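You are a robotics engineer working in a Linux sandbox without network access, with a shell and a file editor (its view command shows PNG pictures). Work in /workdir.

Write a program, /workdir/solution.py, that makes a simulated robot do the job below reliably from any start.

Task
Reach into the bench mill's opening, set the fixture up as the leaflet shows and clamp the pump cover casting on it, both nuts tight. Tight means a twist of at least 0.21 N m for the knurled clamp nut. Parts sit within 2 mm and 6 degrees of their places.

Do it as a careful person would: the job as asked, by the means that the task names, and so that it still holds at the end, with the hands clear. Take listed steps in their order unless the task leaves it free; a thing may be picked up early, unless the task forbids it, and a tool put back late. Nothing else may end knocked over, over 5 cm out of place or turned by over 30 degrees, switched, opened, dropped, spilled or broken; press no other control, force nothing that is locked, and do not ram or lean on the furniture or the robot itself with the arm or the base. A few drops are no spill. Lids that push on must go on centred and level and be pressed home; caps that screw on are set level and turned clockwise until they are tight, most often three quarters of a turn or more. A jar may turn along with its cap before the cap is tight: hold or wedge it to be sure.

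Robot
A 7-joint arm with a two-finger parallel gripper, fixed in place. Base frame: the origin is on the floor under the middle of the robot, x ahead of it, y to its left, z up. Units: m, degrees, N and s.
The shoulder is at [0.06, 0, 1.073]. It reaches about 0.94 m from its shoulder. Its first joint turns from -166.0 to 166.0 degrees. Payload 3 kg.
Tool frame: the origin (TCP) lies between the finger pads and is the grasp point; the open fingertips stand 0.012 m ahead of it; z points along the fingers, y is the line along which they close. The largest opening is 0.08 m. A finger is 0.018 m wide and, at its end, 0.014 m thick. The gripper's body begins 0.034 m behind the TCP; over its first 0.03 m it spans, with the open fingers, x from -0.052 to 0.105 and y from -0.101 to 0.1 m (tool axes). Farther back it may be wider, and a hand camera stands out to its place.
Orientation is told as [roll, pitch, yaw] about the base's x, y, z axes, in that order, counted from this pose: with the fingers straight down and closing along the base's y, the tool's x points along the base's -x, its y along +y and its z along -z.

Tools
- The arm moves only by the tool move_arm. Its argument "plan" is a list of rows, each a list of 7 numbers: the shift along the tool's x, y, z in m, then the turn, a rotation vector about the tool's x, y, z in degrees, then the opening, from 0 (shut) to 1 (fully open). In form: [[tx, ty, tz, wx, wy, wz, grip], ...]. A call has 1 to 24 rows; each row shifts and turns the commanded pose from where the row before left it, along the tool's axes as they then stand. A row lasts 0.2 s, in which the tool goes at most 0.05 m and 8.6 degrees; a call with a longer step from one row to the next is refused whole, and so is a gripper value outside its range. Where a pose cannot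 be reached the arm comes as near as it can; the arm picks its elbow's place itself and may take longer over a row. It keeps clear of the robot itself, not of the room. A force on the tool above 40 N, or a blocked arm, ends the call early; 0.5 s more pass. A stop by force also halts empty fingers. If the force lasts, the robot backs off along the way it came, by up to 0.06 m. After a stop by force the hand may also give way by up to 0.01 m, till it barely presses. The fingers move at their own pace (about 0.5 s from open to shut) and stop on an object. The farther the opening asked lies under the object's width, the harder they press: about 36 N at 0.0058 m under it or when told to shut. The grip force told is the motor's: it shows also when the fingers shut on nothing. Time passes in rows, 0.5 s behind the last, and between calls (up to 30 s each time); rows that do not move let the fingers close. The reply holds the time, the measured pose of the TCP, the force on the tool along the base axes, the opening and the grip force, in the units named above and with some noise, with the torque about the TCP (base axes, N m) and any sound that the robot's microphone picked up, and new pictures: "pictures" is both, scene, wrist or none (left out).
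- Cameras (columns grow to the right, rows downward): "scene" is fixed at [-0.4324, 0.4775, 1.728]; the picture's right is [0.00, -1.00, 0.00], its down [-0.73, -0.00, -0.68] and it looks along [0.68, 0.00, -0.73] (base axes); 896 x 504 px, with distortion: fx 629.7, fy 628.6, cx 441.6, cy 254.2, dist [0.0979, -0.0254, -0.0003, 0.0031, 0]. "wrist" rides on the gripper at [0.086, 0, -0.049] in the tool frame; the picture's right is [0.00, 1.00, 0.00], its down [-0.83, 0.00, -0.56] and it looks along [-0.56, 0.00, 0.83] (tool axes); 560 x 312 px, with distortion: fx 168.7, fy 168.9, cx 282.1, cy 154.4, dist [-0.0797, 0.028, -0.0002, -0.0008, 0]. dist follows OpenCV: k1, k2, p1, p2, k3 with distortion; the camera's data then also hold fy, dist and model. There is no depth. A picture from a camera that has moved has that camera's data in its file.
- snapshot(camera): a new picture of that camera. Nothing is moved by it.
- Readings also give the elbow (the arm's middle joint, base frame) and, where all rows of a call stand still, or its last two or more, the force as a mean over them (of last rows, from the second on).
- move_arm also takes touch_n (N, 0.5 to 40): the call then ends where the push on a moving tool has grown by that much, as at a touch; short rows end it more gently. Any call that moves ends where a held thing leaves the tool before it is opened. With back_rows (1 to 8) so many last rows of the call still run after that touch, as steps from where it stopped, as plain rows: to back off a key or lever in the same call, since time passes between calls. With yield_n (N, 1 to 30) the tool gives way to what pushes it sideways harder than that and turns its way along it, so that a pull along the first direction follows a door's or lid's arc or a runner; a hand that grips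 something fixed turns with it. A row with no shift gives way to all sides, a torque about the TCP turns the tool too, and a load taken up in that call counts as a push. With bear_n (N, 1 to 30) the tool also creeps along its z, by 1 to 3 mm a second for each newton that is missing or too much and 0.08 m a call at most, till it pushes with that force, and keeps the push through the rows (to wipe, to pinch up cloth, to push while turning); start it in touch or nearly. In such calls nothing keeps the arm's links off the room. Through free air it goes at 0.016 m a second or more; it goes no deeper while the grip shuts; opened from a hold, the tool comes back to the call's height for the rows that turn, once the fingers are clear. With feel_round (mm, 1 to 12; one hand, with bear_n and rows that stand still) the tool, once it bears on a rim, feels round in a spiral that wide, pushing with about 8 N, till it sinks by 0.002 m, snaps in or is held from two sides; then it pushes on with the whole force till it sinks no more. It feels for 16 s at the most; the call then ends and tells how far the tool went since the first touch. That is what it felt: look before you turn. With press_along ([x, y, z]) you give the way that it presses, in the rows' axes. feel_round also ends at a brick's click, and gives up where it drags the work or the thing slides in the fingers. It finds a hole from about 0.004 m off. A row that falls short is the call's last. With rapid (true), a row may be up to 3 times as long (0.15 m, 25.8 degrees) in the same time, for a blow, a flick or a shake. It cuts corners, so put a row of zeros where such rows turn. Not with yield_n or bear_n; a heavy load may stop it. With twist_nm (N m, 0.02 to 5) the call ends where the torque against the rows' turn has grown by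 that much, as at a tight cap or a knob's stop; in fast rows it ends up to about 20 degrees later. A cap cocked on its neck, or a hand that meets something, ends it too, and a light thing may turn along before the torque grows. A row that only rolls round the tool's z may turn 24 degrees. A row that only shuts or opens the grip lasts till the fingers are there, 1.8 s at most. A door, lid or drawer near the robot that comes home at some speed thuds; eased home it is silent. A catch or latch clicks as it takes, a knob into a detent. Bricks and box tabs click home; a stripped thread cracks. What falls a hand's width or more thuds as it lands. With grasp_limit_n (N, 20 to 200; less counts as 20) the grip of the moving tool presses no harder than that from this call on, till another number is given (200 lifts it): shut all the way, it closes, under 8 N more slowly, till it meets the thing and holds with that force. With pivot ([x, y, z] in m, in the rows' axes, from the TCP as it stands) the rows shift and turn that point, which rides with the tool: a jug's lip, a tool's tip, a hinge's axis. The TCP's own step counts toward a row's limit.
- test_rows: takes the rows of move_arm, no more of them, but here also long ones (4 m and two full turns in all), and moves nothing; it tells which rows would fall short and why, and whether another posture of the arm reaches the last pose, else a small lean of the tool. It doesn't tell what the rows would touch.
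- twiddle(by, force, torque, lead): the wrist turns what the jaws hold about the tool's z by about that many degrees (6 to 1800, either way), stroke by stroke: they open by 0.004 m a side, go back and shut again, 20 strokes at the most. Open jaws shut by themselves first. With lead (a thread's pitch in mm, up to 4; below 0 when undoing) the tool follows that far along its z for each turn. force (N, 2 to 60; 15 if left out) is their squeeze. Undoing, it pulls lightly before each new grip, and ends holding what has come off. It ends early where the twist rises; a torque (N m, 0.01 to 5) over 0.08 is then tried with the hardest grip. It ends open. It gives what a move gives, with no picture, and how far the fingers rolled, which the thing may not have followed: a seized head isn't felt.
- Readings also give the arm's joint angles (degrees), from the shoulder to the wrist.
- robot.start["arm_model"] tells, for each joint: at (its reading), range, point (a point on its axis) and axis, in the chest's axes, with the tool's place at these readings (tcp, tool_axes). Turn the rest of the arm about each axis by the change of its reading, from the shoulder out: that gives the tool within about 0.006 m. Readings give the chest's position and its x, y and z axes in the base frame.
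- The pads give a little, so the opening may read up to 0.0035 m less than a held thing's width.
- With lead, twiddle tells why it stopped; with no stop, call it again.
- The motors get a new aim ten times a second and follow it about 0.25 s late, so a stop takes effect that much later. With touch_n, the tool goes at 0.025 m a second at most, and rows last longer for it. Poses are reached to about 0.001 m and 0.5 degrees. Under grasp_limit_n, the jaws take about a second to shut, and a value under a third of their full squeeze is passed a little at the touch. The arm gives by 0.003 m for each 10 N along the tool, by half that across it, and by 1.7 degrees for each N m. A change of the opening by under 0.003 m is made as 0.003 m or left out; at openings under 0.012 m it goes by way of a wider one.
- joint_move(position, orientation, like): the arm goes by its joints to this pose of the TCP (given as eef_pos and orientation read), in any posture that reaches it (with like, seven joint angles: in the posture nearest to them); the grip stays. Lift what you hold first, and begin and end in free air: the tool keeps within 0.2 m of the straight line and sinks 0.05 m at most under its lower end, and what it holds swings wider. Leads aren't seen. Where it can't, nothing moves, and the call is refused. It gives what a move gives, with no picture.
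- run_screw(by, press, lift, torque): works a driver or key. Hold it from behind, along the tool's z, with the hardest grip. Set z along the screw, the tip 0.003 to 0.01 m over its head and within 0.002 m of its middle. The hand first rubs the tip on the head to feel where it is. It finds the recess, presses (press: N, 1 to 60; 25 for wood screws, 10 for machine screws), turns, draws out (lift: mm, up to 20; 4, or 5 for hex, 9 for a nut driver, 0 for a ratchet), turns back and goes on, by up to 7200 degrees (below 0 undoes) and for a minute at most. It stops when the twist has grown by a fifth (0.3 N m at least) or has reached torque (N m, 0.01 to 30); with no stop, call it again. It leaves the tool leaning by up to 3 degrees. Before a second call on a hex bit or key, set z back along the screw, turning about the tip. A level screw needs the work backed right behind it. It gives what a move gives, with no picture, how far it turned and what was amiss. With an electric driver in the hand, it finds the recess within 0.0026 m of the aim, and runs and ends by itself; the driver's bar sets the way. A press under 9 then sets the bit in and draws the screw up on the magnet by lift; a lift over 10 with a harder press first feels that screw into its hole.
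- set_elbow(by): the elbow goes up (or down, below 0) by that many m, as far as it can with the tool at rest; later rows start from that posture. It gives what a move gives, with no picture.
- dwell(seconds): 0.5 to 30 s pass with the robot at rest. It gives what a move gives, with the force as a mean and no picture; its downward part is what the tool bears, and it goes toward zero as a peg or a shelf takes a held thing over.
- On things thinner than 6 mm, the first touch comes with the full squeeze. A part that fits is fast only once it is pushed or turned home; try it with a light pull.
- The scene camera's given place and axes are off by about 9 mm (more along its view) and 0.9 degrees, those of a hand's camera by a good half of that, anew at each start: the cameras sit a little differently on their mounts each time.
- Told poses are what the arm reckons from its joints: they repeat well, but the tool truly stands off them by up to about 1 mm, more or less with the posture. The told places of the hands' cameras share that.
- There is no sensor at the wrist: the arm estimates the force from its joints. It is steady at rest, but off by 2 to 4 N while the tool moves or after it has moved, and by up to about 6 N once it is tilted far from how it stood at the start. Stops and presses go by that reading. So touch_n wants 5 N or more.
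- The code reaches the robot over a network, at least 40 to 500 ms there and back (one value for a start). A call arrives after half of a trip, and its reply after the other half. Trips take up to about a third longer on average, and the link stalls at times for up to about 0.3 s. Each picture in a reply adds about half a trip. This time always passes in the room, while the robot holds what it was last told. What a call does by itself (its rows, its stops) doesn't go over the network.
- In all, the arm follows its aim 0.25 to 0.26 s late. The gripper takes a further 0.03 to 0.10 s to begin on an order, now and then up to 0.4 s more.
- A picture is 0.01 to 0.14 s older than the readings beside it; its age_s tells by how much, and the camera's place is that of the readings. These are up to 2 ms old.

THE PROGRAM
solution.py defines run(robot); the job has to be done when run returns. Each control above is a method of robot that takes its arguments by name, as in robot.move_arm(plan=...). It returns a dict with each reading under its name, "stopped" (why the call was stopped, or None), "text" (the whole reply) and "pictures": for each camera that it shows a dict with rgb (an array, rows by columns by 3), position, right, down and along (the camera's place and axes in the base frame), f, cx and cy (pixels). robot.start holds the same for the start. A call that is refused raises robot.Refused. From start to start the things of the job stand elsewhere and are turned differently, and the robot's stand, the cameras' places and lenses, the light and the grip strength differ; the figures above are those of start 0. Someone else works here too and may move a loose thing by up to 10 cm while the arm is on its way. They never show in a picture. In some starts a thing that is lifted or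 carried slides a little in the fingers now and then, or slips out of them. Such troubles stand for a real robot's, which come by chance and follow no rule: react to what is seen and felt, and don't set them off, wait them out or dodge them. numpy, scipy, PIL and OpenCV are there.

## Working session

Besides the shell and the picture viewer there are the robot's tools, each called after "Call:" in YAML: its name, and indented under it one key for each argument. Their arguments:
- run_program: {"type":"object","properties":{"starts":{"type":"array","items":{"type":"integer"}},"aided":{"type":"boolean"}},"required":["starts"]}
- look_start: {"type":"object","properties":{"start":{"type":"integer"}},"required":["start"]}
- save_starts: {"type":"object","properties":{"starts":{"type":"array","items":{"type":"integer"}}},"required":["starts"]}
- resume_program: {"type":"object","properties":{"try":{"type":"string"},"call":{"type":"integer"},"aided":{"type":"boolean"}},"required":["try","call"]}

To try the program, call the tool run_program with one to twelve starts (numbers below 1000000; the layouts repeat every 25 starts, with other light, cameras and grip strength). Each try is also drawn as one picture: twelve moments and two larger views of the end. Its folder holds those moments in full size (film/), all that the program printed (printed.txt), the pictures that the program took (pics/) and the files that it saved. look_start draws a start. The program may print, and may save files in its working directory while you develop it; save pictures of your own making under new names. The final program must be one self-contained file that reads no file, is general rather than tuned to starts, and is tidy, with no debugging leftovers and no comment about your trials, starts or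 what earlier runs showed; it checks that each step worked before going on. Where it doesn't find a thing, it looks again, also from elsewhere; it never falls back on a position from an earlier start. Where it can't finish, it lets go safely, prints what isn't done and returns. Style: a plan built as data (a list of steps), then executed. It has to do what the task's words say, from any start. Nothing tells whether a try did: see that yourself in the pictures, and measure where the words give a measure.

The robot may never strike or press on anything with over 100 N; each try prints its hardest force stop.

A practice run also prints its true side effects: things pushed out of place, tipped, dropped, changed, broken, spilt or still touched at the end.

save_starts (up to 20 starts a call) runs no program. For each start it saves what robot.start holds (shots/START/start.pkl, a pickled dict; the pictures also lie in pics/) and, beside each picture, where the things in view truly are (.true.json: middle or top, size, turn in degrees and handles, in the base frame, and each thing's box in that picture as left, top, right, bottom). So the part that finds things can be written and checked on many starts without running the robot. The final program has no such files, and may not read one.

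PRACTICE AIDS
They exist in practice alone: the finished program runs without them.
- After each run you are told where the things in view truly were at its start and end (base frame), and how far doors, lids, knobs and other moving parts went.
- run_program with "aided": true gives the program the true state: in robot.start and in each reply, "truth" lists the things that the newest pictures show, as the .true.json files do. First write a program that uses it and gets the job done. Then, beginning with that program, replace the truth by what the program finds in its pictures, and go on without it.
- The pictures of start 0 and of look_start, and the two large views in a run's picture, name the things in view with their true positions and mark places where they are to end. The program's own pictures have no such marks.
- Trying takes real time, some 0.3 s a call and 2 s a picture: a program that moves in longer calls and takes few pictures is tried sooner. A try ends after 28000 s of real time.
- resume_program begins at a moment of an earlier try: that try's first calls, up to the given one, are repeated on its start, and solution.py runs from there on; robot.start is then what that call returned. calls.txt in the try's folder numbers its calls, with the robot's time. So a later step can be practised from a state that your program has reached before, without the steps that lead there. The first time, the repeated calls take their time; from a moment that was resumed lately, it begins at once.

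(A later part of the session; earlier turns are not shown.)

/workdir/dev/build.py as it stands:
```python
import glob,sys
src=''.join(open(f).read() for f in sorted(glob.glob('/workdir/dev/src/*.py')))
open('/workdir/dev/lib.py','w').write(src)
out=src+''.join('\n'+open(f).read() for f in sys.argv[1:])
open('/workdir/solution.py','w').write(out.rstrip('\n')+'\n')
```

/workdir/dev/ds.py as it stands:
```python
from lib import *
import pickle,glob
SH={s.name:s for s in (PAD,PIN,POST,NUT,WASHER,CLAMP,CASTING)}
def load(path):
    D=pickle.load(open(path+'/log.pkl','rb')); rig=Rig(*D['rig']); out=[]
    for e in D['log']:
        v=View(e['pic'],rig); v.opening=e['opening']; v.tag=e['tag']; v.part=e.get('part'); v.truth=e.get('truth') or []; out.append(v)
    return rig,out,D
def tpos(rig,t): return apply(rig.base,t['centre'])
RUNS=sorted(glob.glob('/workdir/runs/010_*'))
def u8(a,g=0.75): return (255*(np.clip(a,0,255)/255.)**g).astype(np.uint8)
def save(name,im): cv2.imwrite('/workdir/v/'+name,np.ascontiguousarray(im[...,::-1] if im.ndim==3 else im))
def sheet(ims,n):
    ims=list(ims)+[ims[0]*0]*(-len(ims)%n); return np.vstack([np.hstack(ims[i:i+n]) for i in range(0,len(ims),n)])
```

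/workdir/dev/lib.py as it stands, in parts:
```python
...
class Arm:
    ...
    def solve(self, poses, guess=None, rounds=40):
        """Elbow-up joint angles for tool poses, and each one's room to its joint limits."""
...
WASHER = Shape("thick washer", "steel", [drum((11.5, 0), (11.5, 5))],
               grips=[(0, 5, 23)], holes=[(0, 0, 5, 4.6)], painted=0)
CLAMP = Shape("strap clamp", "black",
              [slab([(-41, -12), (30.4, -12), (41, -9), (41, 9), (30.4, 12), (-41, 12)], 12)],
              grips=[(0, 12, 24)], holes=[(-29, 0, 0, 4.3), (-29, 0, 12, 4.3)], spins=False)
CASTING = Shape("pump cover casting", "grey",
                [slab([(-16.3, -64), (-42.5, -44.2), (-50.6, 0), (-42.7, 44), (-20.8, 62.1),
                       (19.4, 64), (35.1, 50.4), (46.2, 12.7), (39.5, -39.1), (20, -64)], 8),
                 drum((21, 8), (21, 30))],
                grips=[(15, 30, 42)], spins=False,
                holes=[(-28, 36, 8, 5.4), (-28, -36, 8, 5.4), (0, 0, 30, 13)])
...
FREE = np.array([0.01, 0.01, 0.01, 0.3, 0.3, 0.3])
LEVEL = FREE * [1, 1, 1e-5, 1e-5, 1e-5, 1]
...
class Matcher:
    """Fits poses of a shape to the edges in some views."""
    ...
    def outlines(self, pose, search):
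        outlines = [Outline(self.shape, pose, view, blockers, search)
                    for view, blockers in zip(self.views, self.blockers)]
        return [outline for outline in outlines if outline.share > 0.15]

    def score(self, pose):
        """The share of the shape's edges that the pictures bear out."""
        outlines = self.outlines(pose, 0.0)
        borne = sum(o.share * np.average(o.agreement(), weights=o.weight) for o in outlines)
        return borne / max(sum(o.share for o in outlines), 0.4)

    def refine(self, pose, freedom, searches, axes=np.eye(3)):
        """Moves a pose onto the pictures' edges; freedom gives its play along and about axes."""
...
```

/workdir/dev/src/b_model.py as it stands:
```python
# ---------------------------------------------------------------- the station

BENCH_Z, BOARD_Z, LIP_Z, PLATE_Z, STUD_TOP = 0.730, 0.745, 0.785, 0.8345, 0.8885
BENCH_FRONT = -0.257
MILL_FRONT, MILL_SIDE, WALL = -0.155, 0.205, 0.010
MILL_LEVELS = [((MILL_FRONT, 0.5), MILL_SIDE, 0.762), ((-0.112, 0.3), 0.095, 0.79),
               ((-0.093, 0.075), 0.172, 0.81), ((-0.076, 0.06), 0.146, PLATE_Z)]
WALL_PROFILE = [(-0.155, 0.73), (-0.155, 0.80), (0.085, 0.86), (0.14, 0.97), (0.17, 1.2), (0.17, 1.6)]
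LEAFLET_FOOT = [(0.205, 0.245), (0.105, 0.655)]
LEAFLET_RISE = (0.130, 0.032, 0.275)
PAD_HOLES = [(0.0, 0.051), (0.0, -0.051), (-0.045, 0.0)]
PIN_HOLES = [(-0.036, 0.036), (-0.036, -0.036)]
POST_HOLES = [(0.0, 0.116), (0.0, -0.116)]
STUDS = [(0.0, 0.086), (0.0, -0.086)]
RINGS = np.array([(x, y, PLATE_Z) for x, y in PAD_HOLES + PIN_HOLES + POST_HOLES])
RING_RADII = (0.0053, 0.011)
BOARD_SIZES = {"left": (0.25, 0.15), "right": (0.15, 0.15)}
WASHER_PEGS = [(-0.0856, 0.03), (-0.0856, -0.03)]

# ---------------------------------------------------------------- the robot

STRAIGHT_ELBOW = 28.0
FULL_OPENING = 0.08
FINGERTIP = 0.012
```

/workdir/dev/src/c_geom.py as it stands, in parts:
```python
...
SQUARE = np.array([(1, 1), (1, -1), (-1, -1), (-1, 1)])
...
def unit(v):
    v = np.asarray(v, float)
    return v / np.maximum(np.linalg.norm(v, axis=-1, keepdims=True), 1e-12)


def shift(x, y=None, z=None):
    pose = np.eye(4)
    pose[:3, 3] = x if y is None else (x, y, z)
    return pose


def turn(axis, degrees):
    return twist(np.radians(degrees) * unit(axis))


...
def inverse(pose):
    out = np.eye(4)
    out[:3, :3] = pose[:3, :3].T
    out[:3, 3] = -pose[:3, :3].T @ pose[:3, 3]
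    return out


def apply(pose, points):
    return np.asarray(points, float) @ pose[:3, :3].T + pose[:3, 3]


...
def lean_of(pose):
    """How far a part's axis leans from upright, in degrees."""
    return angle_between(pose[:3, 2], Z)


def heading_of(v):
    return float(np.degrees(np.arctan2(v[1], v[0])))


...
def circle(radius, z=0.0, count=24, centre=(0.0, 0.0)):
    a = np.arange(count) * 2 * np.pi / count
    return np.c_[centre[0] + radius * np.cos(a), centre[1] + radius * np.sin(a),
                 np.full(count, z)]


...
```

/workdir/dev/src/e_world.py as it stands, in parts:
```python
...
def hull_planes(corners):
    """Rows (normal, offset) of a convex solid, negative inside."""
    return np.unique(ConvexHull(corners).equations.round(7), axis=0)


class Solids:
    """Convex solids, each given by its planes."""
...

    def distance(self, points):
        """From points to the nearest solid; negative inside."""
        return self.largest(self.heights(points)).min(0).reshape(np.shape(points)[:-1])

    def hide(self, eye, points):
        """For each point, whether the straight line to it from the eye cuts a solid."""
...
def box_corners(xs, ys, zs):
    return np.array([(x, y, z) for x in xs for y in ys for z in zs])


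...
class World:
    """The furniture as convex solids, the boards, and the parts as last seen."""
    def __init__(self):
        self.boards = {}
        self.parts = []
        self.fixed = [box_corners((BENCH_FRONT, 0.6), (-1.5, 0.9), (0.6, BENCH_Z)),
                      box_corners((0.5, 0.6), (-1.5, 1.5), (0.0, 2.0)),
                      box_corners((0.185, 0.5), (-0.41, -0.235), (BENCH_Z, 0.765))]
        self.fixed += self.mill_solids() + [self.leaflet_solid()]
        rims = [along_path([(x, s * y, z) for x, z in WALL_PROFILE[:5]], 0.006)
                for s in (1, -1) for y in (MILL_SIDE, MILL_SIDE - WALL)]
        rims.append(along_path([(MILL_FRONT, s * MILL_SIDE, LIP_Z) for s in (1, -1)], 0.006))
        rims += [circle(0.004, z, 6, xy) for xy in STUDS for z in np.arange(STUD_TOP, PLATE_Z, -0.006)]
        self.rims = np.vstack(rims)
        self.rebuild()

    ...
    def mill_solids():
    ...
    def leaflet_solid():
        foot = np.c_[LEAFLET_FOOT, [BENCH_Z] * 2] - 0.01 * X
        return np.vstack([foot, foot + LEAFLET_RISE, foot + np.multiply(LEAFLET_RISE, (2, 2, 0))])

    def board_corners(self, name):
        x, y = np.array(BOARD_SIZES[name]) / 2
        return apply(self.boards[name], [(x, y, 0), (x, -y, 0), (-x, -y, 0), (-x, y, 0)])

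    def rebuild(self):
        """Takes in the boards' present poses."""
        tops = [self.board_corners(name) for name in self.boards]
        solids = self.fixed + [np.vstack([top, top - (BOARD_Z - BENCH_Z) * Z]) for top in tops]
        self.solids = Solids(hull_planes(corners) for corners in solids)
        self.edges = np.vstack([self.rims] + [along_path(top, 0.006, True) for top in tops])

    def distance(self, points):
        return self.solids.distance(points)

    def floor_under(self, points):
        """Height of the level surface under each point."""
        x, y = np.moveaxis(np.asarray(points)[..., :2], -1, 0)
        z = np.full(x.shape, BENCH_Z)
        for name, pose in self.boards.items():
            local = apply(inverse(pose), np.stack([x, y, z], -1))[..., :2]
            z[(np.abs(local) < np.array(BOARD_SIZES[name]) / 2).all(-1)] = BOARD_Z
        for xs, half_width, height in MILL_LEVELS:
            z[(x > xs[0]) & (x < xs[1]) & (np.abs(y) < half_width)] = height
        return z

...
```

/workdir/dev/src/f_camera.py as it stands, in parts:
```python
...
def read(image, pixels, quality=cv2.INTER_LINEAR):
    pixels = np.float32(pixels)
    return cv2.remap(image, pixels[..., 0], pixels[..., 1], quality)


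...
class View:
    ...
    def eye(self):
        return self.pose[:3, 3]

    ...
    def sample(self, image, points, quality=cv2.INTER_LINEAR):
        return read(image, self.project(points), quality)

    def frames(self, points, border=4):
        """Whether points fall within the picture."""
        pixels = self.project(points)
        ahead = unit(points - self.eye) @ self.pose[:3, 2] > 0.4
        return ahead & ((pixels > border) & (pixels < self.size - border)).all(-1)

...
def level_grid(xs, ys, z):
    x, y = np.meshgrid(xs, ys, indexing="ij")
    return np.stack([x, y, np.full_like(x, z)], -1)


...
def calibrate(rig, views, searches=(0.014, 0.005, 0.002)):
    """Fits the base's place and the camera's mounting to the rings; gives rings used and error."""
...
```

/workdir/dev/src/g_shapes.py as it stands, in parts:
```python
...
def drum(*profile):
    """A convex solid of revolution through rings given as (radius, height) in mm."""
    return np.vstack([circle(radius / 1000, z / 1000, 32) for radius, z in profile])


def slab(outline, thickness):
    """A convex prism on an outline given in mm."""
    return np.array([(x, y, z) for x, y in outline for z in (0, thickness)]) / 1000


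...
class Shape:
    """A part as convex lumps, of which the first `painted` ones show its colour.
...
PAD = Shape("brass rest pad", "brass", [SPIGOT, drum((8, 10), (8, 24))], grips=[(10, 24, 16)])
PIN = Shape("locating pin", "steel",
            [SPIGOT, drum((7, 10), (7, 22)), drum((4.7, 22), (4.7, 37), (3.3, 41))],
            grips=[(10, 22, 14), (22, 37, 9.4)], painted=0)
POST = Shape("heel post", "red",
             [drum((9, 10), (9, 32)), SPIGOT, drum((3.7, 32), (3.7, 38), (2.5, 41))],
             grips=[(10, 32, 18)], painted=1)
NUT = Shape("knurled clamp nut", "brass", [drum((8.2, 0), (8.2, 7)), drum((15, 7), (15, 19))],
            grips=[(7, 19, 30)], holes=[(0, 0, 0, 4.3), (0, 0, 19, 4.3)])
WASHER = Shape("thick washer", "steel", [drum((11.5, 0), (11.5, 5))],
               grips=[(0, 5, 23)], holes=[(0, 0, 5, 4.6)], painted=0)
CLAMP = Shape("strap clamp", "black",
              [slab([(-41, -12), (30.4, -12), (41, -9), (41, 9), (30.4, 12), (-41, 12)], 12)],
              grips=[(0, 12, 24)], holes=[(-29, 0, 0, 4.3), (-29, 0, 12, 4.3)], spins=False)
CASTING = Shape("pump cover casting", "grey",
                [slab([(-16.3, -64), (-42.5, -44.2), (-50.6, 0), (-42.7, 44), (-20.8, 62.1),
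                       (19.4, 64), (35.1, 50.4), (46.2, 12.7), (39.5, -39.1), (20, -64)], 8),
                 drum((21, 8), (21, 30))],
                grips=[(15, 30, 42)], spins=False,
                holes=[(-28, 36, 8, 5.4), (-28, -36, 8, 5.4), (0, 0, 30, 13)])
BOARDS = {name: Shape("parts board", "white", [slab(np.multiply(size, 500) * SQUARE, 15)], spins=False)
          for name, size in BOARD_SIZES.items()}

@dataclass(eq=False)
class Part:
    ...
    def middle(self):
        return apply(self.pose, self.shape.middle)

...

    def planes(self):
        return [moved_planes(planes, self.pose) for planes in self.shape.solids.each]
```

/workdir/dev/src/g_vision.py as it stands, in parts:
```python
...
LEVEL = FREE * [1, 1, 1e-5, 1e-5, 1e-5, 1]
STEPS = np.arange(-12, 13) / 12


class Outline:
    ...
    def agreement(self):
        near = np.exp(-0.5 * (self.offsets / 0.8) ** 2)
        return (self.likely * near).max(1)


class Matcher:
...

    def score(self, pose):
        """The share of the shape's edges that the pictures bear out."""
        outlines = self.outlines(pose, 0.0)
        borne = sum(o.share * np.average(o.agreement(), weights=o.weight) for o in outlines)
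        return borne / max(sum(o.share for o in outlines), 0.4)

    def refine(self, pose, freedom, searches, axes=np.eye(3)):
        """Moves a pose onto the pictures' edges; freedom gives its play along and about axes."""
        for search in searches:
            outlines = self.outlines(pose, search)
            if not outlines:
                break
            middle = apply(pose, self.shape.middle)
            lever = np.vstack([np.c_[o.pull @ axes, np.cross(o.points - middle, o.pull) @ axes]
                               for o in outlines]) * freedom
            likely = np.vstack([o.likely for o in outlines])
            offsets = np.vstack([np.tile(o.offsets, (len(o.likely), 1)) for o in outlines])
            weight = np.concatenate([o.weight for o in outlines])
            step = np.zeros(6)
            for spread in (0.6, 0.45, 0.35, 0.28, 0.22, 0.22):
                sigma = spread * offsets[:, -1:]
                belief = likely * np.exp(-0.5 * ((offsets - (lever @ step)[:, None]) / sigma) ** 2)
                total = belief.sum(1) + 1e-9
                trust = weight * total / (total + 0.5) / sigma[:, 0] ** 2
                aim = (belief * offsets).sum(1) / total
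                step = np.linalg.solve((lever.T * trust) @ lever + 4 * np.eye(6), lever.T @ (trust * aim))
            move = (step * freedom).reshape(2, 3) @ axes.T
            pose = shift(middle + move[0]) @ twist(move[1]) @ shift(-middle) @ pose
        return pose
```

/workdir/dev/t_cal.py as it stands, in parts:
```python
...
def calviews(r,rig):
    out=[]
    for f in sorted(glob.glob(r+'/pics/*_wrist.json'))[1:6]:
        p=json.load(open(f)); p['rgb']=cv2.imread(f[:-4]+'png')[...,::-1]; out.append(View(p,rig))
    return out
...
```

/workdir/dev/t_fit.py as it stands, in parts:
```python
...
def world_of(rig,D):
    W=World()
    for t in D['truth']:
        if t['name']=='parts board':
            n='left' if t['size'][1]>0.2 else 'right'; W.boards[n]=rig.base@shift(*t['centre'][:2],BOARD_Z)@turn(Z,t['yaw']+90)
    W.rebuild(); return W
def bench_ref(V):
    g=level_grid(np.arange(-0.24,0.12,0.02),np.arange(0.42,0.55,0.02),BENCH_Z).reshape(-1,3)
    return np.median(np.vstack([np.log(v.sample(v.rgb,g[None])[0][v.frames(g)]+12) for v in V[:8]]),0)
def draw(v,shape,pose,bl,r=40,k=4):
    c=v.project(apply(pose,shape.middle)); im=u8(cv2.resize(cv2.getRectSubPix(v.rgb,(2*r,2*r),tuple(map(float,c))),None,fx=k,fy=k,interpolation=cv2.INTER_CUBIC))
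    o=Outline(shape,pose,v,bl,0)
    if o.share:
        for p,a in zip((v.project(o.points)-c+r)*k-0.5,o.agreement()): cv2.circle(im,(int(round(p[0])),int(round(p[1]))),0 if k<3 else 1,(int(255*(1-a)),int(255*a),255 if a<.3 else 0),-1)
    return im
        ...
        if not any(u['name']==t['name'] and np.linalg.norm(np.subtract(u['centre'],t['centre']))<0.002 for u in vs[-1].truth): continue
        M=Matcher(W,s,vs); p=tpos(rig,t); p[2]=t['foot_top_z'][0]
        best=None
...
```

```bash
cd /workdir/dev; sed -i 's/0.785, 0.8345, 0.8885/0.785, 0.835, 0.889/; s/RINGS = np.array(\[(x, y, PLATE_Z) for/RINGS = np.array([(x, y, PLATE_Z + 0.0007) for/' src/b_model.py; python build.py; python - <<'EOF'
from t_cal import *
for r in RUNS:
    rig,V,D=load(r); calibrate(rig,calviews(r,rig),(0.003,)); D['rig']=(rig.told_mount,rig.base,rig.camera_error); pickle.dump(D,open(r+'/log.pkl','wb'))
EOF
cat > t_shape.py <<'EOF'
from t_fit import *
import sys
G={}; DZ={}
for r in RUNS:
    rig,V,D=load(r); W=world_of(rig,D); rig.bench_colour=bench_ref(V)
    for i,v in enumerate(V):
        if v.tag!='near' or v.part['tilt'] not in (0,90,180): continue
        vs=[v]+([V[i+1]] if i+1<len(V) and V[i+1].tag=='near2' else []); t=v.part; s=SH[t['name']]
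        if not any(u['name']==t['name'] and np.linalg.norm(np.subtract(u['centre'],t['centre']))<0.002 for u in vs[-1].truth): continue
        M=Matcher(W,s,vs); p=tpos(rig,t); yaw=t['yaw']+heading_of(rig.base[:,0])+(180 if s is CLAMP else 90)
        if t['tilt']==0: p[2]=t['foot_top_z'][0]+s.height/2
        c=[M.refine(shift(p)@turn(Z,y)@turn(Y,t['tilt'])@shift(-s.middle),LEVEL,(0.004,0.002)) for y in (range(0,360,30) if t['tilt']==90 else [yaw])]
        P=max(c,key=M.score); F=M.refine(P,FREE*[1,1,1,1e-5,1e-5,1] if s is not WASHER else LEVEL,(0.001,0.001))
        DZ.setdefault(s.name,[]).append([*((apply(F,s.middle)-apply(P,s.middle))*1e3)[2:],*((apply(F,s.middle)-p)*1e3)[:2],M.score(F)])
        for o in M.outlines(F,0):
            b=o.likely*np.exp(-0.5*(o.offsets/1.5)**2); res=(b*o.offsets).sum(1)/(b.sum(1)+1e-9); w=b.max(1)*o.weight*(3 if t['tilt'] else 1)
            loc=apply(inverse(F),o.points); pull=o.pull@F[:3,:3]/1000
            for l,pl,rr,ww in zip(loc*1000,pull,res,w):
                if s.spins or (s is CASTING and np.hypot(*l[:2])<22):
                    rad=np.hypot(*l[:2]); ring=np.abs(np.r_[s.corners[:,2]*1000]-l[2]).min()<0.01
                    G.setdefault((s.name,round(rad+.05,0) if not ring else round(rad*2)/2,round(l[2]) if ring else -1),[]).append((pl[:2]@l[:2]/rad,pl[2],rr,ww))
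                else:
                    hs=[h for h in s.holes*1000 if np.hypot(*(l[:2]-h[:2]))<h[3]+.5]
                    if hs: d=unit(l[:2]-hs[0][:2]); G.setdefault((s.name,'hole',tuple(hs[0])),[]).append((pl[0],pl[1],pl[:2]@d,rr,ww)); continue
                    c=s.lumps[0][::2,:2]*1000
                    if 0.01<l[2]<s.lumps[0][1,2]*1000-0.01: continue
                    for k in range(len(c)):
                        a,bb=c[k],c[(k+1)%len(c)]; u=unit(bb-a); n=np.array([u[1],-u[0]]); n*=np.sign(n@a)
                        if abs((l[:2]-a)@n)<0.01:
                            f=(l[:2]-a)@u/np.linalg.norm(bb-a); G.setdefault((s.name,'edge',(*a.round(1).tolist(),*bb.round(1).tolist())),[]).append((pl[:2]@n*(1-f),pl[:2]@n*f,rr,ww))
for k,a in DZ.items(): print(k,'dz,dx,dy,score',np.mean(a,0).round(2),np.std(a,0).round(2))
for k in sorted(G,key=str):
    a=np.array(G[k]); A=a[:,:-2];w=a[:,-1]
    if w.sum()>30: print(k[0].split()[-1],np.round(k[1],1) if not isinstance(k[1],str) else k[1],np.round(k[2],1),np.linalg.solve((A.T*w)@A+1*np.eye(A.shape[1]),A.T@(w*a[:,-2])).round(2),int(w.sum()))
EOF
python t_shape.py
```

```text
locating pin dz,dx,dy,score [-0.15  0.23  0.22  0.52] [0.61 0.63 0.76 0.06]
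brass rest pad dz,dx,dy,score [-0.26  0.25  0.31  0.71] [0.84 0.63 0.71 0.07]
heel post dz,dx,dy,score [0.34 0.28 0.1  0.64] [0.76 0.58 0.64 0.07]
thick washer dz,dx,dy,score [-0.    0.19  0.26  0.61] [0.   0.82 0.7  0.1 ]
strap clamp dz,dx,dy,score [-0.13  0.5   0.32  0.62] [0.54 0.59 0.72 0.1 ]
knurled clamp nut dz,dx,dy,score [-0.11  0.15  0.17  0.71] [0.6  0.61 0.71 0.07]
pump cover casting dz,dx,dy,score [0.07 0.46 0.36 0.6 ] [0.18 1.47 1.17 0.06]
pad 5.0 0 [-0.72  0.26] 277
pad 5.0 10 [ 0.7  -0.08] 34
pad 8.0 10 [-0.41 -0.33] 1258
pad 8.0 24 [-0.09 -0.18] 3102
pad 5.0 -1 [-0.34 -0.  ] 155
pad 8.0 -1 [-0.28 -0.  ] 946
post 2.5 41 [ 0.01 -0.28] 520
post 3.5 32 [-0.4  -0.21] 439
post 3.5 38 [-0.36  0.78] 392
post 5.0 0 [-0.43  0.31] 282
post 5.0 10 [0.06 0.27] 119
post 9.0 10 [-0.35 -0.07] 1253
post 9.0 32 [ 0.01 -0.34] 2259
post 3.0 -1 [-0.16 -0.06] 132
post 4.0 -1 [-0.27 -0.  ] 265
post 5.0 -1 [-0.33  0.  ] 122
post 9.0 -1 [-0.19  0.  ] 1422
nut 15.0 19 [-0.01 -0.23] 3086
nut 15.0 7 [-0.16  0.45] 2148
nut 4.5 0 [-0.04  0.16] 232
nut 4.5 19 [-0.1  -0.06] 621
nut 8.0 0 [ 0.08 -0.12] 508
nut 8.0 7 [-0.06 -0.64] 267
nut 15.0 -1 [-0.01 -0.  ] 499
nut 8.0 -1 [-0.11  0.  ] 69
pin 3.5 41 [-0.34  0.3 ] 697
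pin 4.5 22 [ 0.02 -0.43] 598
pin 4.5 37 [-0.42  0.11] 278
pin 5.0 0 [-0.38  0.02] 262
pin 5.0 10 [-0.31  0.26] 30
pin 7.0 10 [-0.34 -0.45] 536
pin 7.0 22 [-0.06 -0.04] 1129
pin 4.0 -1 [-0.29 -0.1 ] 118
pin 5.0 -1 [-0.17 -0.48] 960
pin 7.0 -1 [-0.31  0.  ] 613
casting edge [-16.3 -64.  -42.5 -44.2] [ 0.13 -0.18] 764
casting edge [-20.8  62.1  19.4  64. ] [0.03 0.07] 800
casting edge [-42.5 -44.2 -50.6   0. ] [-0.02 -0.05] 1073
casting edge [-42.7  44.  -20.8  62.1] [-0.03 -0.14] 622
casting edge [-50.6   0.  -42.7  44. ] [-0.06 -0.16] 1043
casting edge [19.4 64.  35.1 50.4] [ 0.11 -0.05] 446
casting edge [ 20.  -64.  -16.3 -64. ] [-0.06 -0.07] 810
casting edge [35.1 50.4 46.2 12.7] [ 0.11 -0.02] 801
casting edge [ 39.5 -39.1  20.  -64. ] [0.29 0.71] 612
casting edge [ 46.2  12.7  39.5 -39.1] [ 0.11 -0.04] 1055
casting hole [-28.  -36.    8.    5.4] [-0.56  0.13 -0.39] 485
casting hole [-28.   36.    8.    5.4] [-0.41  0.12 -0.44] 472
casting 13.0 30 [-0.32 -0.22] 1091
casting 21.0 30 [-0.27 -0.4 ] 2134
casting 21.0 8 [-0.12  0.4 ] 621
casting 21.0 -1 [-0.27  0.  ] 380
clamp edge [-41.  -12.   30.4 -12. ] [-0.06 -0.06] 2399
clamp edge [-41.  12. -41. -12.] [-0.05 -0.06] 723
clamp edge [ 30.4 -12.   41.   -9. ] [ 0.09 -0.79] 328
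clamp edge [ 30.4  12.  -41.   12. ] [-0.05 -0.06] 2318
clamp edge [41. -9. 41.  9.] [0.06 0.01] 518
clamp edge [41.   9.  30.4 12. ] [-0.71  0.06] 345
clamp hole [-29.    0.    0.    4.3] [-0.07  0.01 -0.39] 469
washer 11.5 0 [-0.2   0.81] 649
washer 11.5 5 [-0.1  -0.53] 1361
washer 4.5 5 [-0.18 -0.28] 439
washer 12.0 -1 [-0.21 -0.  ] 69
```

```bash
cd /workdir/dev; python - <<'EOF'
s=open('src/g_shapes.py').read()
s=s.replace("drum((4.7, 22), (4.7, 37), (3.3, 41))","drum((4.6, 22), (4.6, 37), (3, 41))").replace("(22, 37, 9.4)","(22, 37, 9.3)")
s=s.replace("drum((3.7, 32), (3.7, 38), (2.5, 41))","drum((3.5, 32), (3.5, 39), (2.5, 41))")
s=s.replace("(41, -9), (41, 9)","(41, -8.2), (41, 8.2)").replace("(-29, 0, 0, 4.3), (-29, 0, 12, 4.3)","(-29, 0, 0, 4), (-29, 0, 12, 4)")
s=s.replace("(20, -64)]","(20.8, -64.2)]").replace("[(-28, 36, 8, 5.4), (-28, -36, 8, 5.4), (0, 0, 30, 13)]","[(-28.5, 36, 8, 5.1), (-28.5, -36, 8, 5.1), (0, 0, 30, 12.8)]")
s=s.replace("(0, 0, 5, 4.6)","(0, 0, 5, 4.5)").replace("(0, 0, 0, 4.3), (0, 0, 19, 4.3)","(0, 0, 0, 4.2), (0, 0, 19, 4.2)")
s=s[:s.index("BOARDS = {")]+'''LEFT_BOARD = Shape("parts board", "white", [slab(SQUARE * (125, 75), 15)], spins=False)
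RIGHT_BOARD = Shape("parts board", "white", [slab(SQUARE * (75, 75), 15)], spins=False)
KIT = {CASTING: 1, CLAMP: 2, NUT: 2, POST: 2, PAD: 3, WASHER: 2, PIN: 2}


'''+s[s.index("@dataclass(eq=False)"):]
s=s.replace('''    def planes(self):''','''    def distance(self, points):
        return self.shape.solids.distance(apply(inverse(self.pose), points))

    def planes(self):''')
open('src/g_shapes.py','w').write(s)
s=open('src/e_world.py').read()
s=s.replace("self.boards = {}","self.boards = []")
a=s.index("    def board_corners"); b=s.index("    def distance(self, points):\n        return self.solids")
s=s[:a]+'''    def rebuild(self):
        """Takes in the boards' present poses."""
        self.solids = Solids(self.fixed + [board.planes()[0] for board in self.boards])
        self.pegs = [apply(board.pose, peg) for board in self.boards if board.shape is LEFT_BOARD
                     for peg in WASHER_PEGS]
        self.edges = np.vstack([self.rims] + [board.points() for board in self.boards]
                               + [peg + circle(0.004, 0.004, 6) for peg in self.pegs])

'''+s[b:]
s=s.replace('''        self.fixed = [box_corners((BENCH_FRONT''','''        solids = [box_corners((BENCH_FRONT''').replace('''
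                      box_corners((0.5, 0.6)''','''
                  box_corners((0.5, 0.6)''').replace('''
                      box_corners((0.185''','''
                  box_corners((0.185''')
s=s.replace("        self.fixed += self.mill_solids() + [self.leaflet_solid()]\n","        self.fixed = [hull_planes(corners)\n                      for corners in solids + self.mill_solids() + [self.leaflet_solid()]]\n")
a=s.index("        for name, pose in self.boards.items():"); b=s.index("        for xs, half_width, height in MILL_LEVELS")
s=s[:a]+'''        for board in self.boards:
            z[board.distance(np.stack([x, y, np.full(x.shape, BOARD_Z - 0.005)], -1)) < 0] = BOARD_Z
'''+s[b:]
open('src/e_world.py','w').write(s)
s=open('src/b_model.py').read()
s=s.replace('''BOARD_SIZES = {"left": (0.25, 0.15), "right": (0.15, 0.15)}\n''','').replace("WASHER_PEGS = [(-0.0856, 0.03), (-0.0856, -0.03)]","WASHER_PEGS = [(-0.0856, 0.03, 0.023), (-0.0856, -0.03, 0.023)]")
open('src/b_model.py','w').write(s)
s=open('src/g_vision.py').read()
s+='''def posed(shape, middle, yaw=0.0, tilt=0.0, roll=0.0):
    return shift(middle) @ turn(Z, yaw) @ turn(Y, tilt) @ turn(X, roll) @ shift(-shape.middle)


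def set_on(shape, pose, floor):
    """The pose moved up or down until the shape's lowest point is at a height."""
    return shift(0, 0, floor - apply(pose, shape.corners)[:, 2].min()) @ pose


def resting_poses(world, shape, point):
    """How a shape might rest at a point: pairs of a pose and the play that it has."""
    floors = set(world.floor_under(point + circle(0.007, 0, 8)).tolist())
    if shape is WASHER:
        floors = {peg[2] for peg in world.pegs if np.linalg.norm((peg - point)[:2]) < 0.01} or floors
    yaws = range(0, 360, 30 if shape.spins else 20)
    level, leaning = [(0, 0, 0)] if shape.spins else [(yaw, 0, 0) for yaw in yaws], []
    if shape in (PAD, PIN, POST, NUT):
        level += [(yaw, 90, 0) for yaw in yaws] + [(0, 180, 0)] * (shape in (PAD, NUT))
    if shape is CLAMP:
        level += [(yaw, 0, 90) for yaw in yaws]
    if np.ptp(world.floor_under(point + circle(shape.reach, 0, 12))) > 0:
        if shape is NUT:
            leaning = [(yaw, tilt, 0) for yaw in range(0, 360, 45) for tilt in (45, 135)]
        if shape is CLAMP:
            leaning = [(yaw, 0, roll) for yaw in yaws for roll in (-30, 30)]
    return [(set_on(shape, posed(shape, point, *angles), floor), freedom) for floor in floors
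            for group, freedom in ((level, LEVEL), (leaning, FREE)) for angles in group]


def match(world, shape, point, views, hiding=(), known=None):
    """The part of a shape that best explains the pictures near a point."""
    matcher = Matcher(world, shape, views, hiding)
    wide = max(0.007, shape.reach / 3)
    trials = [(matcher.refine(pose, freedom, [wide, wide / 2]), freedom)
              for pose, freedom in resting_poses(world, shape, point)]
    trials.sort(key=lambda trial: -matcher.score(trial[0]))
    found = []
    for pose, freedom in trials[:3] + ([] if known is None else [(known, FREE)]):
        pose = matcher.refine(pose, freedom, [0.003, 0.0])
        if freedom is LEVEL:
            found.append((matcher.score(pose) + 0.03, pose))
        loose = matcher.refine(pose, FREE, [0.004, 0.002, 0.0, 0.0])
        found.append(judged(world, matcher, loose))
    score, pose = max(found, key=lambda pair: pair[0])
    return Part(shape, pose, score)


def judged(world, matcher, pose):
    """The score of a freely fitted pose, and the pose, levelled if it rests plainly."""
    shape = matcher.shape
    score = matcher.score(pose)
    points = apply(pose, shape.points)
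    above = (points[:, 2] - world.floor_under(points)).min()
    return score - 20 * max(0, abs(above) - 0.003), pose


def ink_maps(world, views, grid):
    """For each colour, how well the views agree that it is at each point of a grid."""
    sums, weights = {}, np.full(grid.shape[:2], 10.0)
    for view in views:
        distance = np.linalg.norm(grid - view.eye, axis=-1)
        shown = view.frames(grid) & (distance < 0.4)
        if shown.any():
            shown[shown] = ~Solids(view.hand + world.solids.each).hide(view.eye, grid[shown])
        weight = shown / np.maximum(distance, 0.2) ** 4
        weights += weight
        for colour, ink in view.inks.items():
            sums[colour] = sums.get(colour, 0) + weight * view.sample(ink, grid)
    return {colour: np.float32(total / weights) for colour, total in sums.items()}


def blobs(ink, grid, size):
    """Points of a grid where an ink gathers in spots of about a size, the clearest first."""
    cells = size / (grid[1, 0, 0] - grid[0, 0, 0])
    near, around = (cv2.GaussianBlur(ink, (0, 0), cells * k) for k in (0.6, 1.8))
    spots = near - 0.7 * around
    peaks = (spots == ndimage.maximum_filter(spots, int(1.5 * cells) * 2 + 1)) & (spots > 0.05)
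    return grid[peaks][np.argsort(-spots[peaks])]


def best_views(world, views, point, count=3):
    """The nearest views that show a point."""
    shown = [view for view in views if view.frames(point)
             and not Solids(view.hand + world.solids.each).hide(view.eye, point)[0]]
    return sorted(shown, key=lambda view: np.linalg.norm(view.eye - point))[:count]


def find_boards(world, views):
    """Fits the two loose parts boards, which lie left and right of the mill."""
    world.boards = []
    world.rebuild()
    grid = level_grid(np.arange(-0.33, 0.14, 0.005), np.arange(-0.56, 0.56, 0.005), BOARD_Z)
    white = cv2.GaussianBlur(ink_maps(world, views, grid)["white"], (0, 0), 10)
    for shape, side in ((LEFT_BOARD, 1), (RIGHT_BOARD, -1)):
        point = grid.reshape(-1, 3)[np.argmax(white * (side * grid[..., 1] > MILL_SIDE))]
        matcher = Matcher(world, shape, best_views(world, views, point, 4))
        poses = [matcher.refine(shift(point[0], point[1], BENCH_Z) @ turn(Z, yaw), LEVEL,
                                [0.03, 0.02, 0.008, 0.003, 0.0]) for yaw in range(-45, 46, 15)]
        pose = max(poses, key=matcher.score)
        if matcher.score(pose) > 0.2:
            world.boards.append(Part(shape, pose, matcher.score(pose)))
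    world.rebuild()


def find_parts(world, views, kept, inside_mill):
    """All the kit's parts that the views show, besides some that are known already."""
    grid = level_grid(np.arange(-0.29, 0.2, 0.003), np.arange(-0.58, 0.62, 0.003), 0.0)
    floor = world.floor_under(grid)
    grid[..., 2] = floor + 0.012
    inks = ink_maps(world, views, grid)
    searched = (floor <= BOARD_Z) | inside_mill
    parts = list(kept)
    for shape, count in KIT.items():
        wanted = count - sum(part.shape is shape for part in parts)
        points = blobs(inks[shape.colour] * searched, grid, min(shape.reach / 2, 0.018)
                       if shape.painted else 0.006)
        if shape is WASHER:
            points = [peg + 0.005 * Z for peg in world.pegs] + list(points[:12] if inside_mill else [])
        points = [p for p in points if all(part.distance(p) > 0.004 for part in parts)]
        found = []
        for point in points[:wanted * (3 if shape.painted else 9) + 4]:
            if sum(part.score > SURE[shape] for part in found) >= wanted:
                break
            if all(part.distance(point) > 0.002 for part in found):
                found.append(match(world, shape, point, best_views(world, views, point), parts))
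        for part in sorted(found, key=lambda part: -part.score):
            clear = all(other.distance(part.points()).min() > -0.003 and other.distance(part.middle) > 0
                        for other in parts)
            if wanted > 0 and part.score > LIKELY[shape] and clear:
                parts.append(part)
                wanted -= 1
    return parts


SURE = {shape: 2 for shape in KIT}
LIKELY = {shape: 0.1 for shape in KIT}


'''
open('src/g_vision.py','w').write(s)
EOF
python build.py; cat > t_det.py <<'EOF'
from t_fit import *
import sys,lib
from multiprocessing import Pool
cv2.setNumThreads(1)
def one(r):
    rig,V,D=load(r); rig.bench_colour=bench_ref(V); W=World(); vs=[v for v in V if v.tag=='survey']
    T={}
    for v in vs:
        for t in v.truth: T[t['name'],tuple(np.round(t['centre'],2))]=t
    T=list(T.values())
    def near(p):
        c=[(np.linalg.norm(tpos(rig,t)-p.middle),i) for i,t in enumerate(T) if t['name']==p.shape.name]
        d,i=min(c) if c else (1,0); return d,T[i]
    allm=[]; m0=match
    def rec(*a,**k):
        p=m0(*a,**k); allm.append(p); return p
    lib.match=rec
    t0=time.time(); find_boards(W,vs); t1=time.time(); P=find_parts(W,vs,[],False); t2=time.time()
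    out=f'{r[-3:]} {t1-t0:.0f}+{t2-t1:.0f}s n={len(P)} boards '+' '.join(f'{b.score:.2f}/{np.linalg.norm((tpos(rig,near(b)[1])-b.middle)[:2])*1e3:.0f}' for b in W.boards)
    S={}
    for p in allm:
        d,t=near(p); good=d<0.006
        S.setdefault(p.shape.name,[]).append((p.score,good,p in P,d))
        if p in P and (not good or abs(lean_of(p.pose)-t['tilt'])>8): out+=f"\n    {p.shape.name} {p.middle.round(3)} d={d*1e3:.0f} sc={p.score:.2f} lean {lean_of(p.pose):.0f} vs {t['tilt']}"
    return out,S
if __name__=='__main__':
    A={}
    with Pool(2) as pool:
        for out,S in pool.imap(one,RUNS):
            print(out,flush=True)
            for k in S: A.setdefault(k,[]).extend(S[k])
    for k,a in A.items():
        a=np.array(a); print(k,'true',np.sort(a[(a[:,1]>0)&(a[:,2]>0),0])[:5].round(2),np.median(a[a[:,1]>0,0]).round(2),'false',np.sort(a[a[:,3]>0.02,0])[::-1][:6].round(2),len(a))
EOF
OMP_NUM_THREADS=1 OPENBLAS_NUM_THREADS=1 python t_det.py
```

```text
101 1+20s n=14 boards 0.78/2 0.70/1
    pump cover casting [ 0.008 -0.299  0.745] d=42 sc=0.24 lean 0 vs 0
    strap clamp [-0.216 -0.353  0.74 ] d=3 sc=0.49 lean 11 vs 42
102 1+18s n=14 boards 0.71/1 0.60/1
    pump cover casting [ 0.055 -0.271  0.745] d=39 sc=0.25 lean 0 vs 0
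    strap clamp [-0.244 -0.365  0.741] d=10 sc=0.43 lean 44 vs 42
    locating pin [-0.217  0.188  0.752] d=4 sc=0.63 lean 8 vs 0
104 1+21s n=14 boards 0.81/0 0.80/1
    pump cover casting [ 0.065 -0.252  0.745] d=44 sc=0.26 lean 0 vs 0
    strap clamp [-0.085 -0.249  0.752] d=2 sc=0.69 lean 11 vs 0
107 1+21s n=14 boards 0.66/1 0.61/1
    pump cover casting [ 0.057 -0.367  0.745] d=41 sc=0.19 lean 0 vs 0
    locating pin [0.037 0.248 0.737] d=105 sc=0.55 lean 90 vs 0
108 1+19s n=14 boards 0.76/1 0.72/0
    pump cover casting [ 0.054 -0.314  0.745] d=41 sc=0.22 lean 0 vs 0
    strap clamp [ 0.103 -0.241  0.747] d=14 sc=0.54 lean 18 vs 0
    locating pin [ 0.102 -0.432  0.737] d=601 sc=0.44 lean 90 vs 0
109 1+18s n=14 boards 0.73/1 0.64/1
    pump cover casting [ 0.047 -0.312  0.745] d=42 sc=0.20 lean 0 vs 0
113 1+19s n=14 boards 0.73/2 0.71/2
    pump cover casting [ 0.057 -0.377  0.745] d=38 sc=0.20 lean 0 vs 0
115 1+18s n=14 boards 0.74/0 0.66/1
    pump cover casting [ 0.103 -0.309  0.745] d=40 sc=0.24 lean 0 vs 0
116 1+19s n=14 boards 0.72/2 0.69/2
    pump cover casting [ 0.079 -0.378  0.745] d=34 sc=0.22 lean 0 vs 0
    strap clamp [ 0.047 -0.226  0.736] d=35 sc=0.43 lean 0 vs 0
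    locating pin [ 0.005 -0.286  0.752] d=730 sc=0.49 lean 7 vs 0
118 1+16s n=14 boards 0.65/1 0.59/1
    pump cover casting [ 0.083 -0.267  0.745] d=39 sc=0.22 lean 0 vs 0
    strap clamp [-0.055 -0.241  0.746] d=18 sc=0.17 lean 16 vs 23
120 1+17s n=14 boards 0.74/1 0.66/1
    pump cover casting [ 0.051 -0.269  0.745] d=39 sc=0.24 lean 0 vs 0
    locating pin [ 0.115 -0.25   0.737] d=730 sc=0.47 lean 90 vs 0
123 1+18s n=14 boards 0.68/1 0.57/0
    pump cover casting [ 0.064 -0.282  0.745] d=39 sc=0.24 lean 0 vs 0
    locating pin [-0.009  0.253  0.737] d=23 sc=0.50 lean 90 vs 90
pump cover casting true [] nan false [0.26 0.25 0.24 0.24 0.24 0.24] 84
strap clamp true [0.49 0.51 0.51 0.52 0.57] 0.67 false [0.45 0.43 0.34 0.32 0.31 0.31] 117
knurled clamp nut true [0.55 0.57 0.61 0.67 0.67] 0.77 false [0.41 0.37 0.36 0.36 0.35 0.35] 79
heel post true [0.55 0.57 0.59 0.59 0.59] 0.66 false [] 24
brass rest pad true [0.4  0.56 0.56 0.6  0.63] 0.75 false [0.26 0.26 0.26 0.25 0.23 0.21] 59
thick washer true [0.36 0.54 0.57 0.57 0.59] 0.64 false [] 24
locating pin true [0.44 0.49 0.54 0.54 0.56] 0.6 false [0.55 0.53 0.52 0.5  0.5  0.5 ] 258
numpy/_core/fromnumeric.py:3860: RuntimeWarning: Mean of empty slice.
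  return _methods._mean(a, axis=axis, dtype=dtype,
numpy/_core/_methods.py:144: RuntimeWarning: invalid value encountered in scalar divide
  ret = ret.dtype.type(ret / rcount)
```

```bash
cd /workdir/dev; python - <<'EOF'
s=open('src/g_vision.py').read()
a=s.index("    def score(self, pose):"); b=s.index("    def refine(")
s=s[:a]+'''    def score(self, pose):
        """The share of the shape's edges that the pictures bear out, on all of its sides."""
        borne = shown = 0.0
        for outline in self.outlines(pose, 0.0):
            pulls = (unit(outline.pull) @ COMPASS.T) ** 2 * outline.weight[:, None]
            borne += outline.share * outline.agreement() @ pulls / outline.weight.sum()
            shown += outline.share * pulls.sum(0) / outline.weight.sum()
        if not np.any(shown):
            return 0.0
        return float(np.min(borne / shown) + borne.sum() / max(shown.sum(), 1.0)) / 2

'''+s[b:]
s=s.replace("STEPS = np.arange(-12, 13) / 12\n","STEPS = np.arange(-12, 13) / 12\nCOMPASS = circle(1.0, 0.0, 16)[:8]\n")
s=s.replace('''grid, min(shape.reach / 2, 0.018)
                       if shape.painted else 0.006)''','''grid, shape.reach / 2 if shape.painted else 0.006)''')
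s=s.replace('''    peaks = (spots == ndimage.maximum_filter(spots, int(1.5 * cells) * 2 + 1)) & (spots > 0.05)''','''    peaks = (spots == ndimage.maximum_filter(spots, int(cells) * 2 + 3)) & (spots > 0.04)''')
open('src/g_vision.py','w').write(s)
s=open('t_det.py').read()
s=s.replace("good=d<0.006","good=d<0.007")
s=s.replace('''    return out,S''','''    ims=[]
    for p in allm:
        d,t=near(p)
        if (p in P and (d>0.007 or abs(lean_of(p.pose)-t['tilt'])>8)) or (d>0.02 and p.score>0.4):
            bv=best_views(W,vs,p.middle); M=Matcher(W,p.shape,bv)
            row=[draw(u,p.shape,p.pose,b,*((64,2.5) if p.shape in(CLAMP,CASTING) else (32,5))) for u,b in zip(bv,M.blockers)][:1]
            for im in row: im=cv2.resize(im,(240,240),interpolation=cv2.INTER_AREA); cv2.putText(im,f'{r[-3:]} {p.score:.2f} {p in P}',(2,14),0,0.5,(255,255,0),1); ims.append(im)
    S['ims']=ims
    return out,S''').replace("    for k,a in A.items():","    ims=A.pop('ims'); ims and save('a.png',sheet(ims[:24],6))\n    for k,a in A.items():")
open('t_det.py','w').write(s)
EOF
python build.py; export OMP_NUM_THREADS=1 OPENBLAS_NUM_THREADS=1; python t_det.py
```

```text
101 1+22s n=14 boards 0.76/2 0.62/1
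    strap clamp [-0.216 -0.353  0.74 ] d=3 sc=0.46 lean 11 vs 42
102 1+17s n=14 boards 0.68/1 0.57/1
    strap clamp [-0.234 -0.37   0.736] d=6 sc=0.41 lean 0 vs 42
    locating pin [-0.217  0.188  0.752] d=4 sc=0.59 lean 8 vs 0
104 1+21s n=14 boards 0.79/0 0.80/1
    strap clamp [-0.086 -0.249  0.751] d=1 sc=0.56 lean 12 vs 0
107 1+21s n=14 boards 0.66/1 0.60/1
    locating pin [-0.201 -0.373  0.737] d=489 sc=0.72 lean 90 vs 0
108 1+19s n=14 boards 0.72/1 0.65/0
109 1+18s n=14 boards 0.71/1 0.60/1
113 1+20s n=14 boards 0.67/2 0.68/2
115 1+19s n=14 boards 0.72/0 0.65/1
116 1+23s n=14 boards 0.71/2 0.64/2
    strap clamp [ 0.047 -0.226  0.736] d=35 sc=0.38 lean 0 vs 0
118 1+18s n=14 boards 0.65/1 0.53/1
    strap clamp [-0.297  0.394  0.736] d=698 sc=0.15 lean 0 vs 23
    strap clamp [-0.288 -0.24   0.736] d=195 sc=0.15 lean 0 vs 0
    locating pin [-0.187 -0.388  0.737] d=583 sc=0.54 lean 90 vs 0
120 1+21s n=14 boards 0.74/1 0.58/1
    strap clamp [-0.29  -0.222  0.742] d=67 sc=0.16 lean 90 vs 0
    locating pin [-0.197 -0.386  0.737] d=777 sc=0.40 lean 90 vs 90
123 1+21s n=14 boards 0.67/1 0.54/0
    locating pin [-0.009  0.253  0.737] d=23 sc=0.40 lean 90 vs 90
pump cover casting true [0.63 0.66 0.67 0.68 0.71] 0.72 false [0.18 0.17 0.16 0.16 0.16 0.16] 84
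strap clamp true [0.41 0.46 0.48 0.48 0.51] 0.58 false [0.38 0.28 0.28 0.28 0.23 0.22] 116
knurled clamp nut true [0.52 0.53 0.59 0.65 0.67] 0.75 false [0.4  0.39 0.38 0.36 0.35 0.35] 84
heel post true [0.56 0.56 0.57 0.58 0.59] 0.65 false [] 24
brass rest pad true [0.37 0.53 0.54 0.58 0.61] 0.75 false [0.22 0.2  0.2  0.2  0.2  0.19] 62
thick washer true [0.36 0.52 0.56 0.57 0.57] 0.63 false [] 24
locating pin true [0.39 0.52 0.53 0.55 0.56] 0.59 false [0.72 0.54 0.49 0.49 0.48 0.48] 257
```

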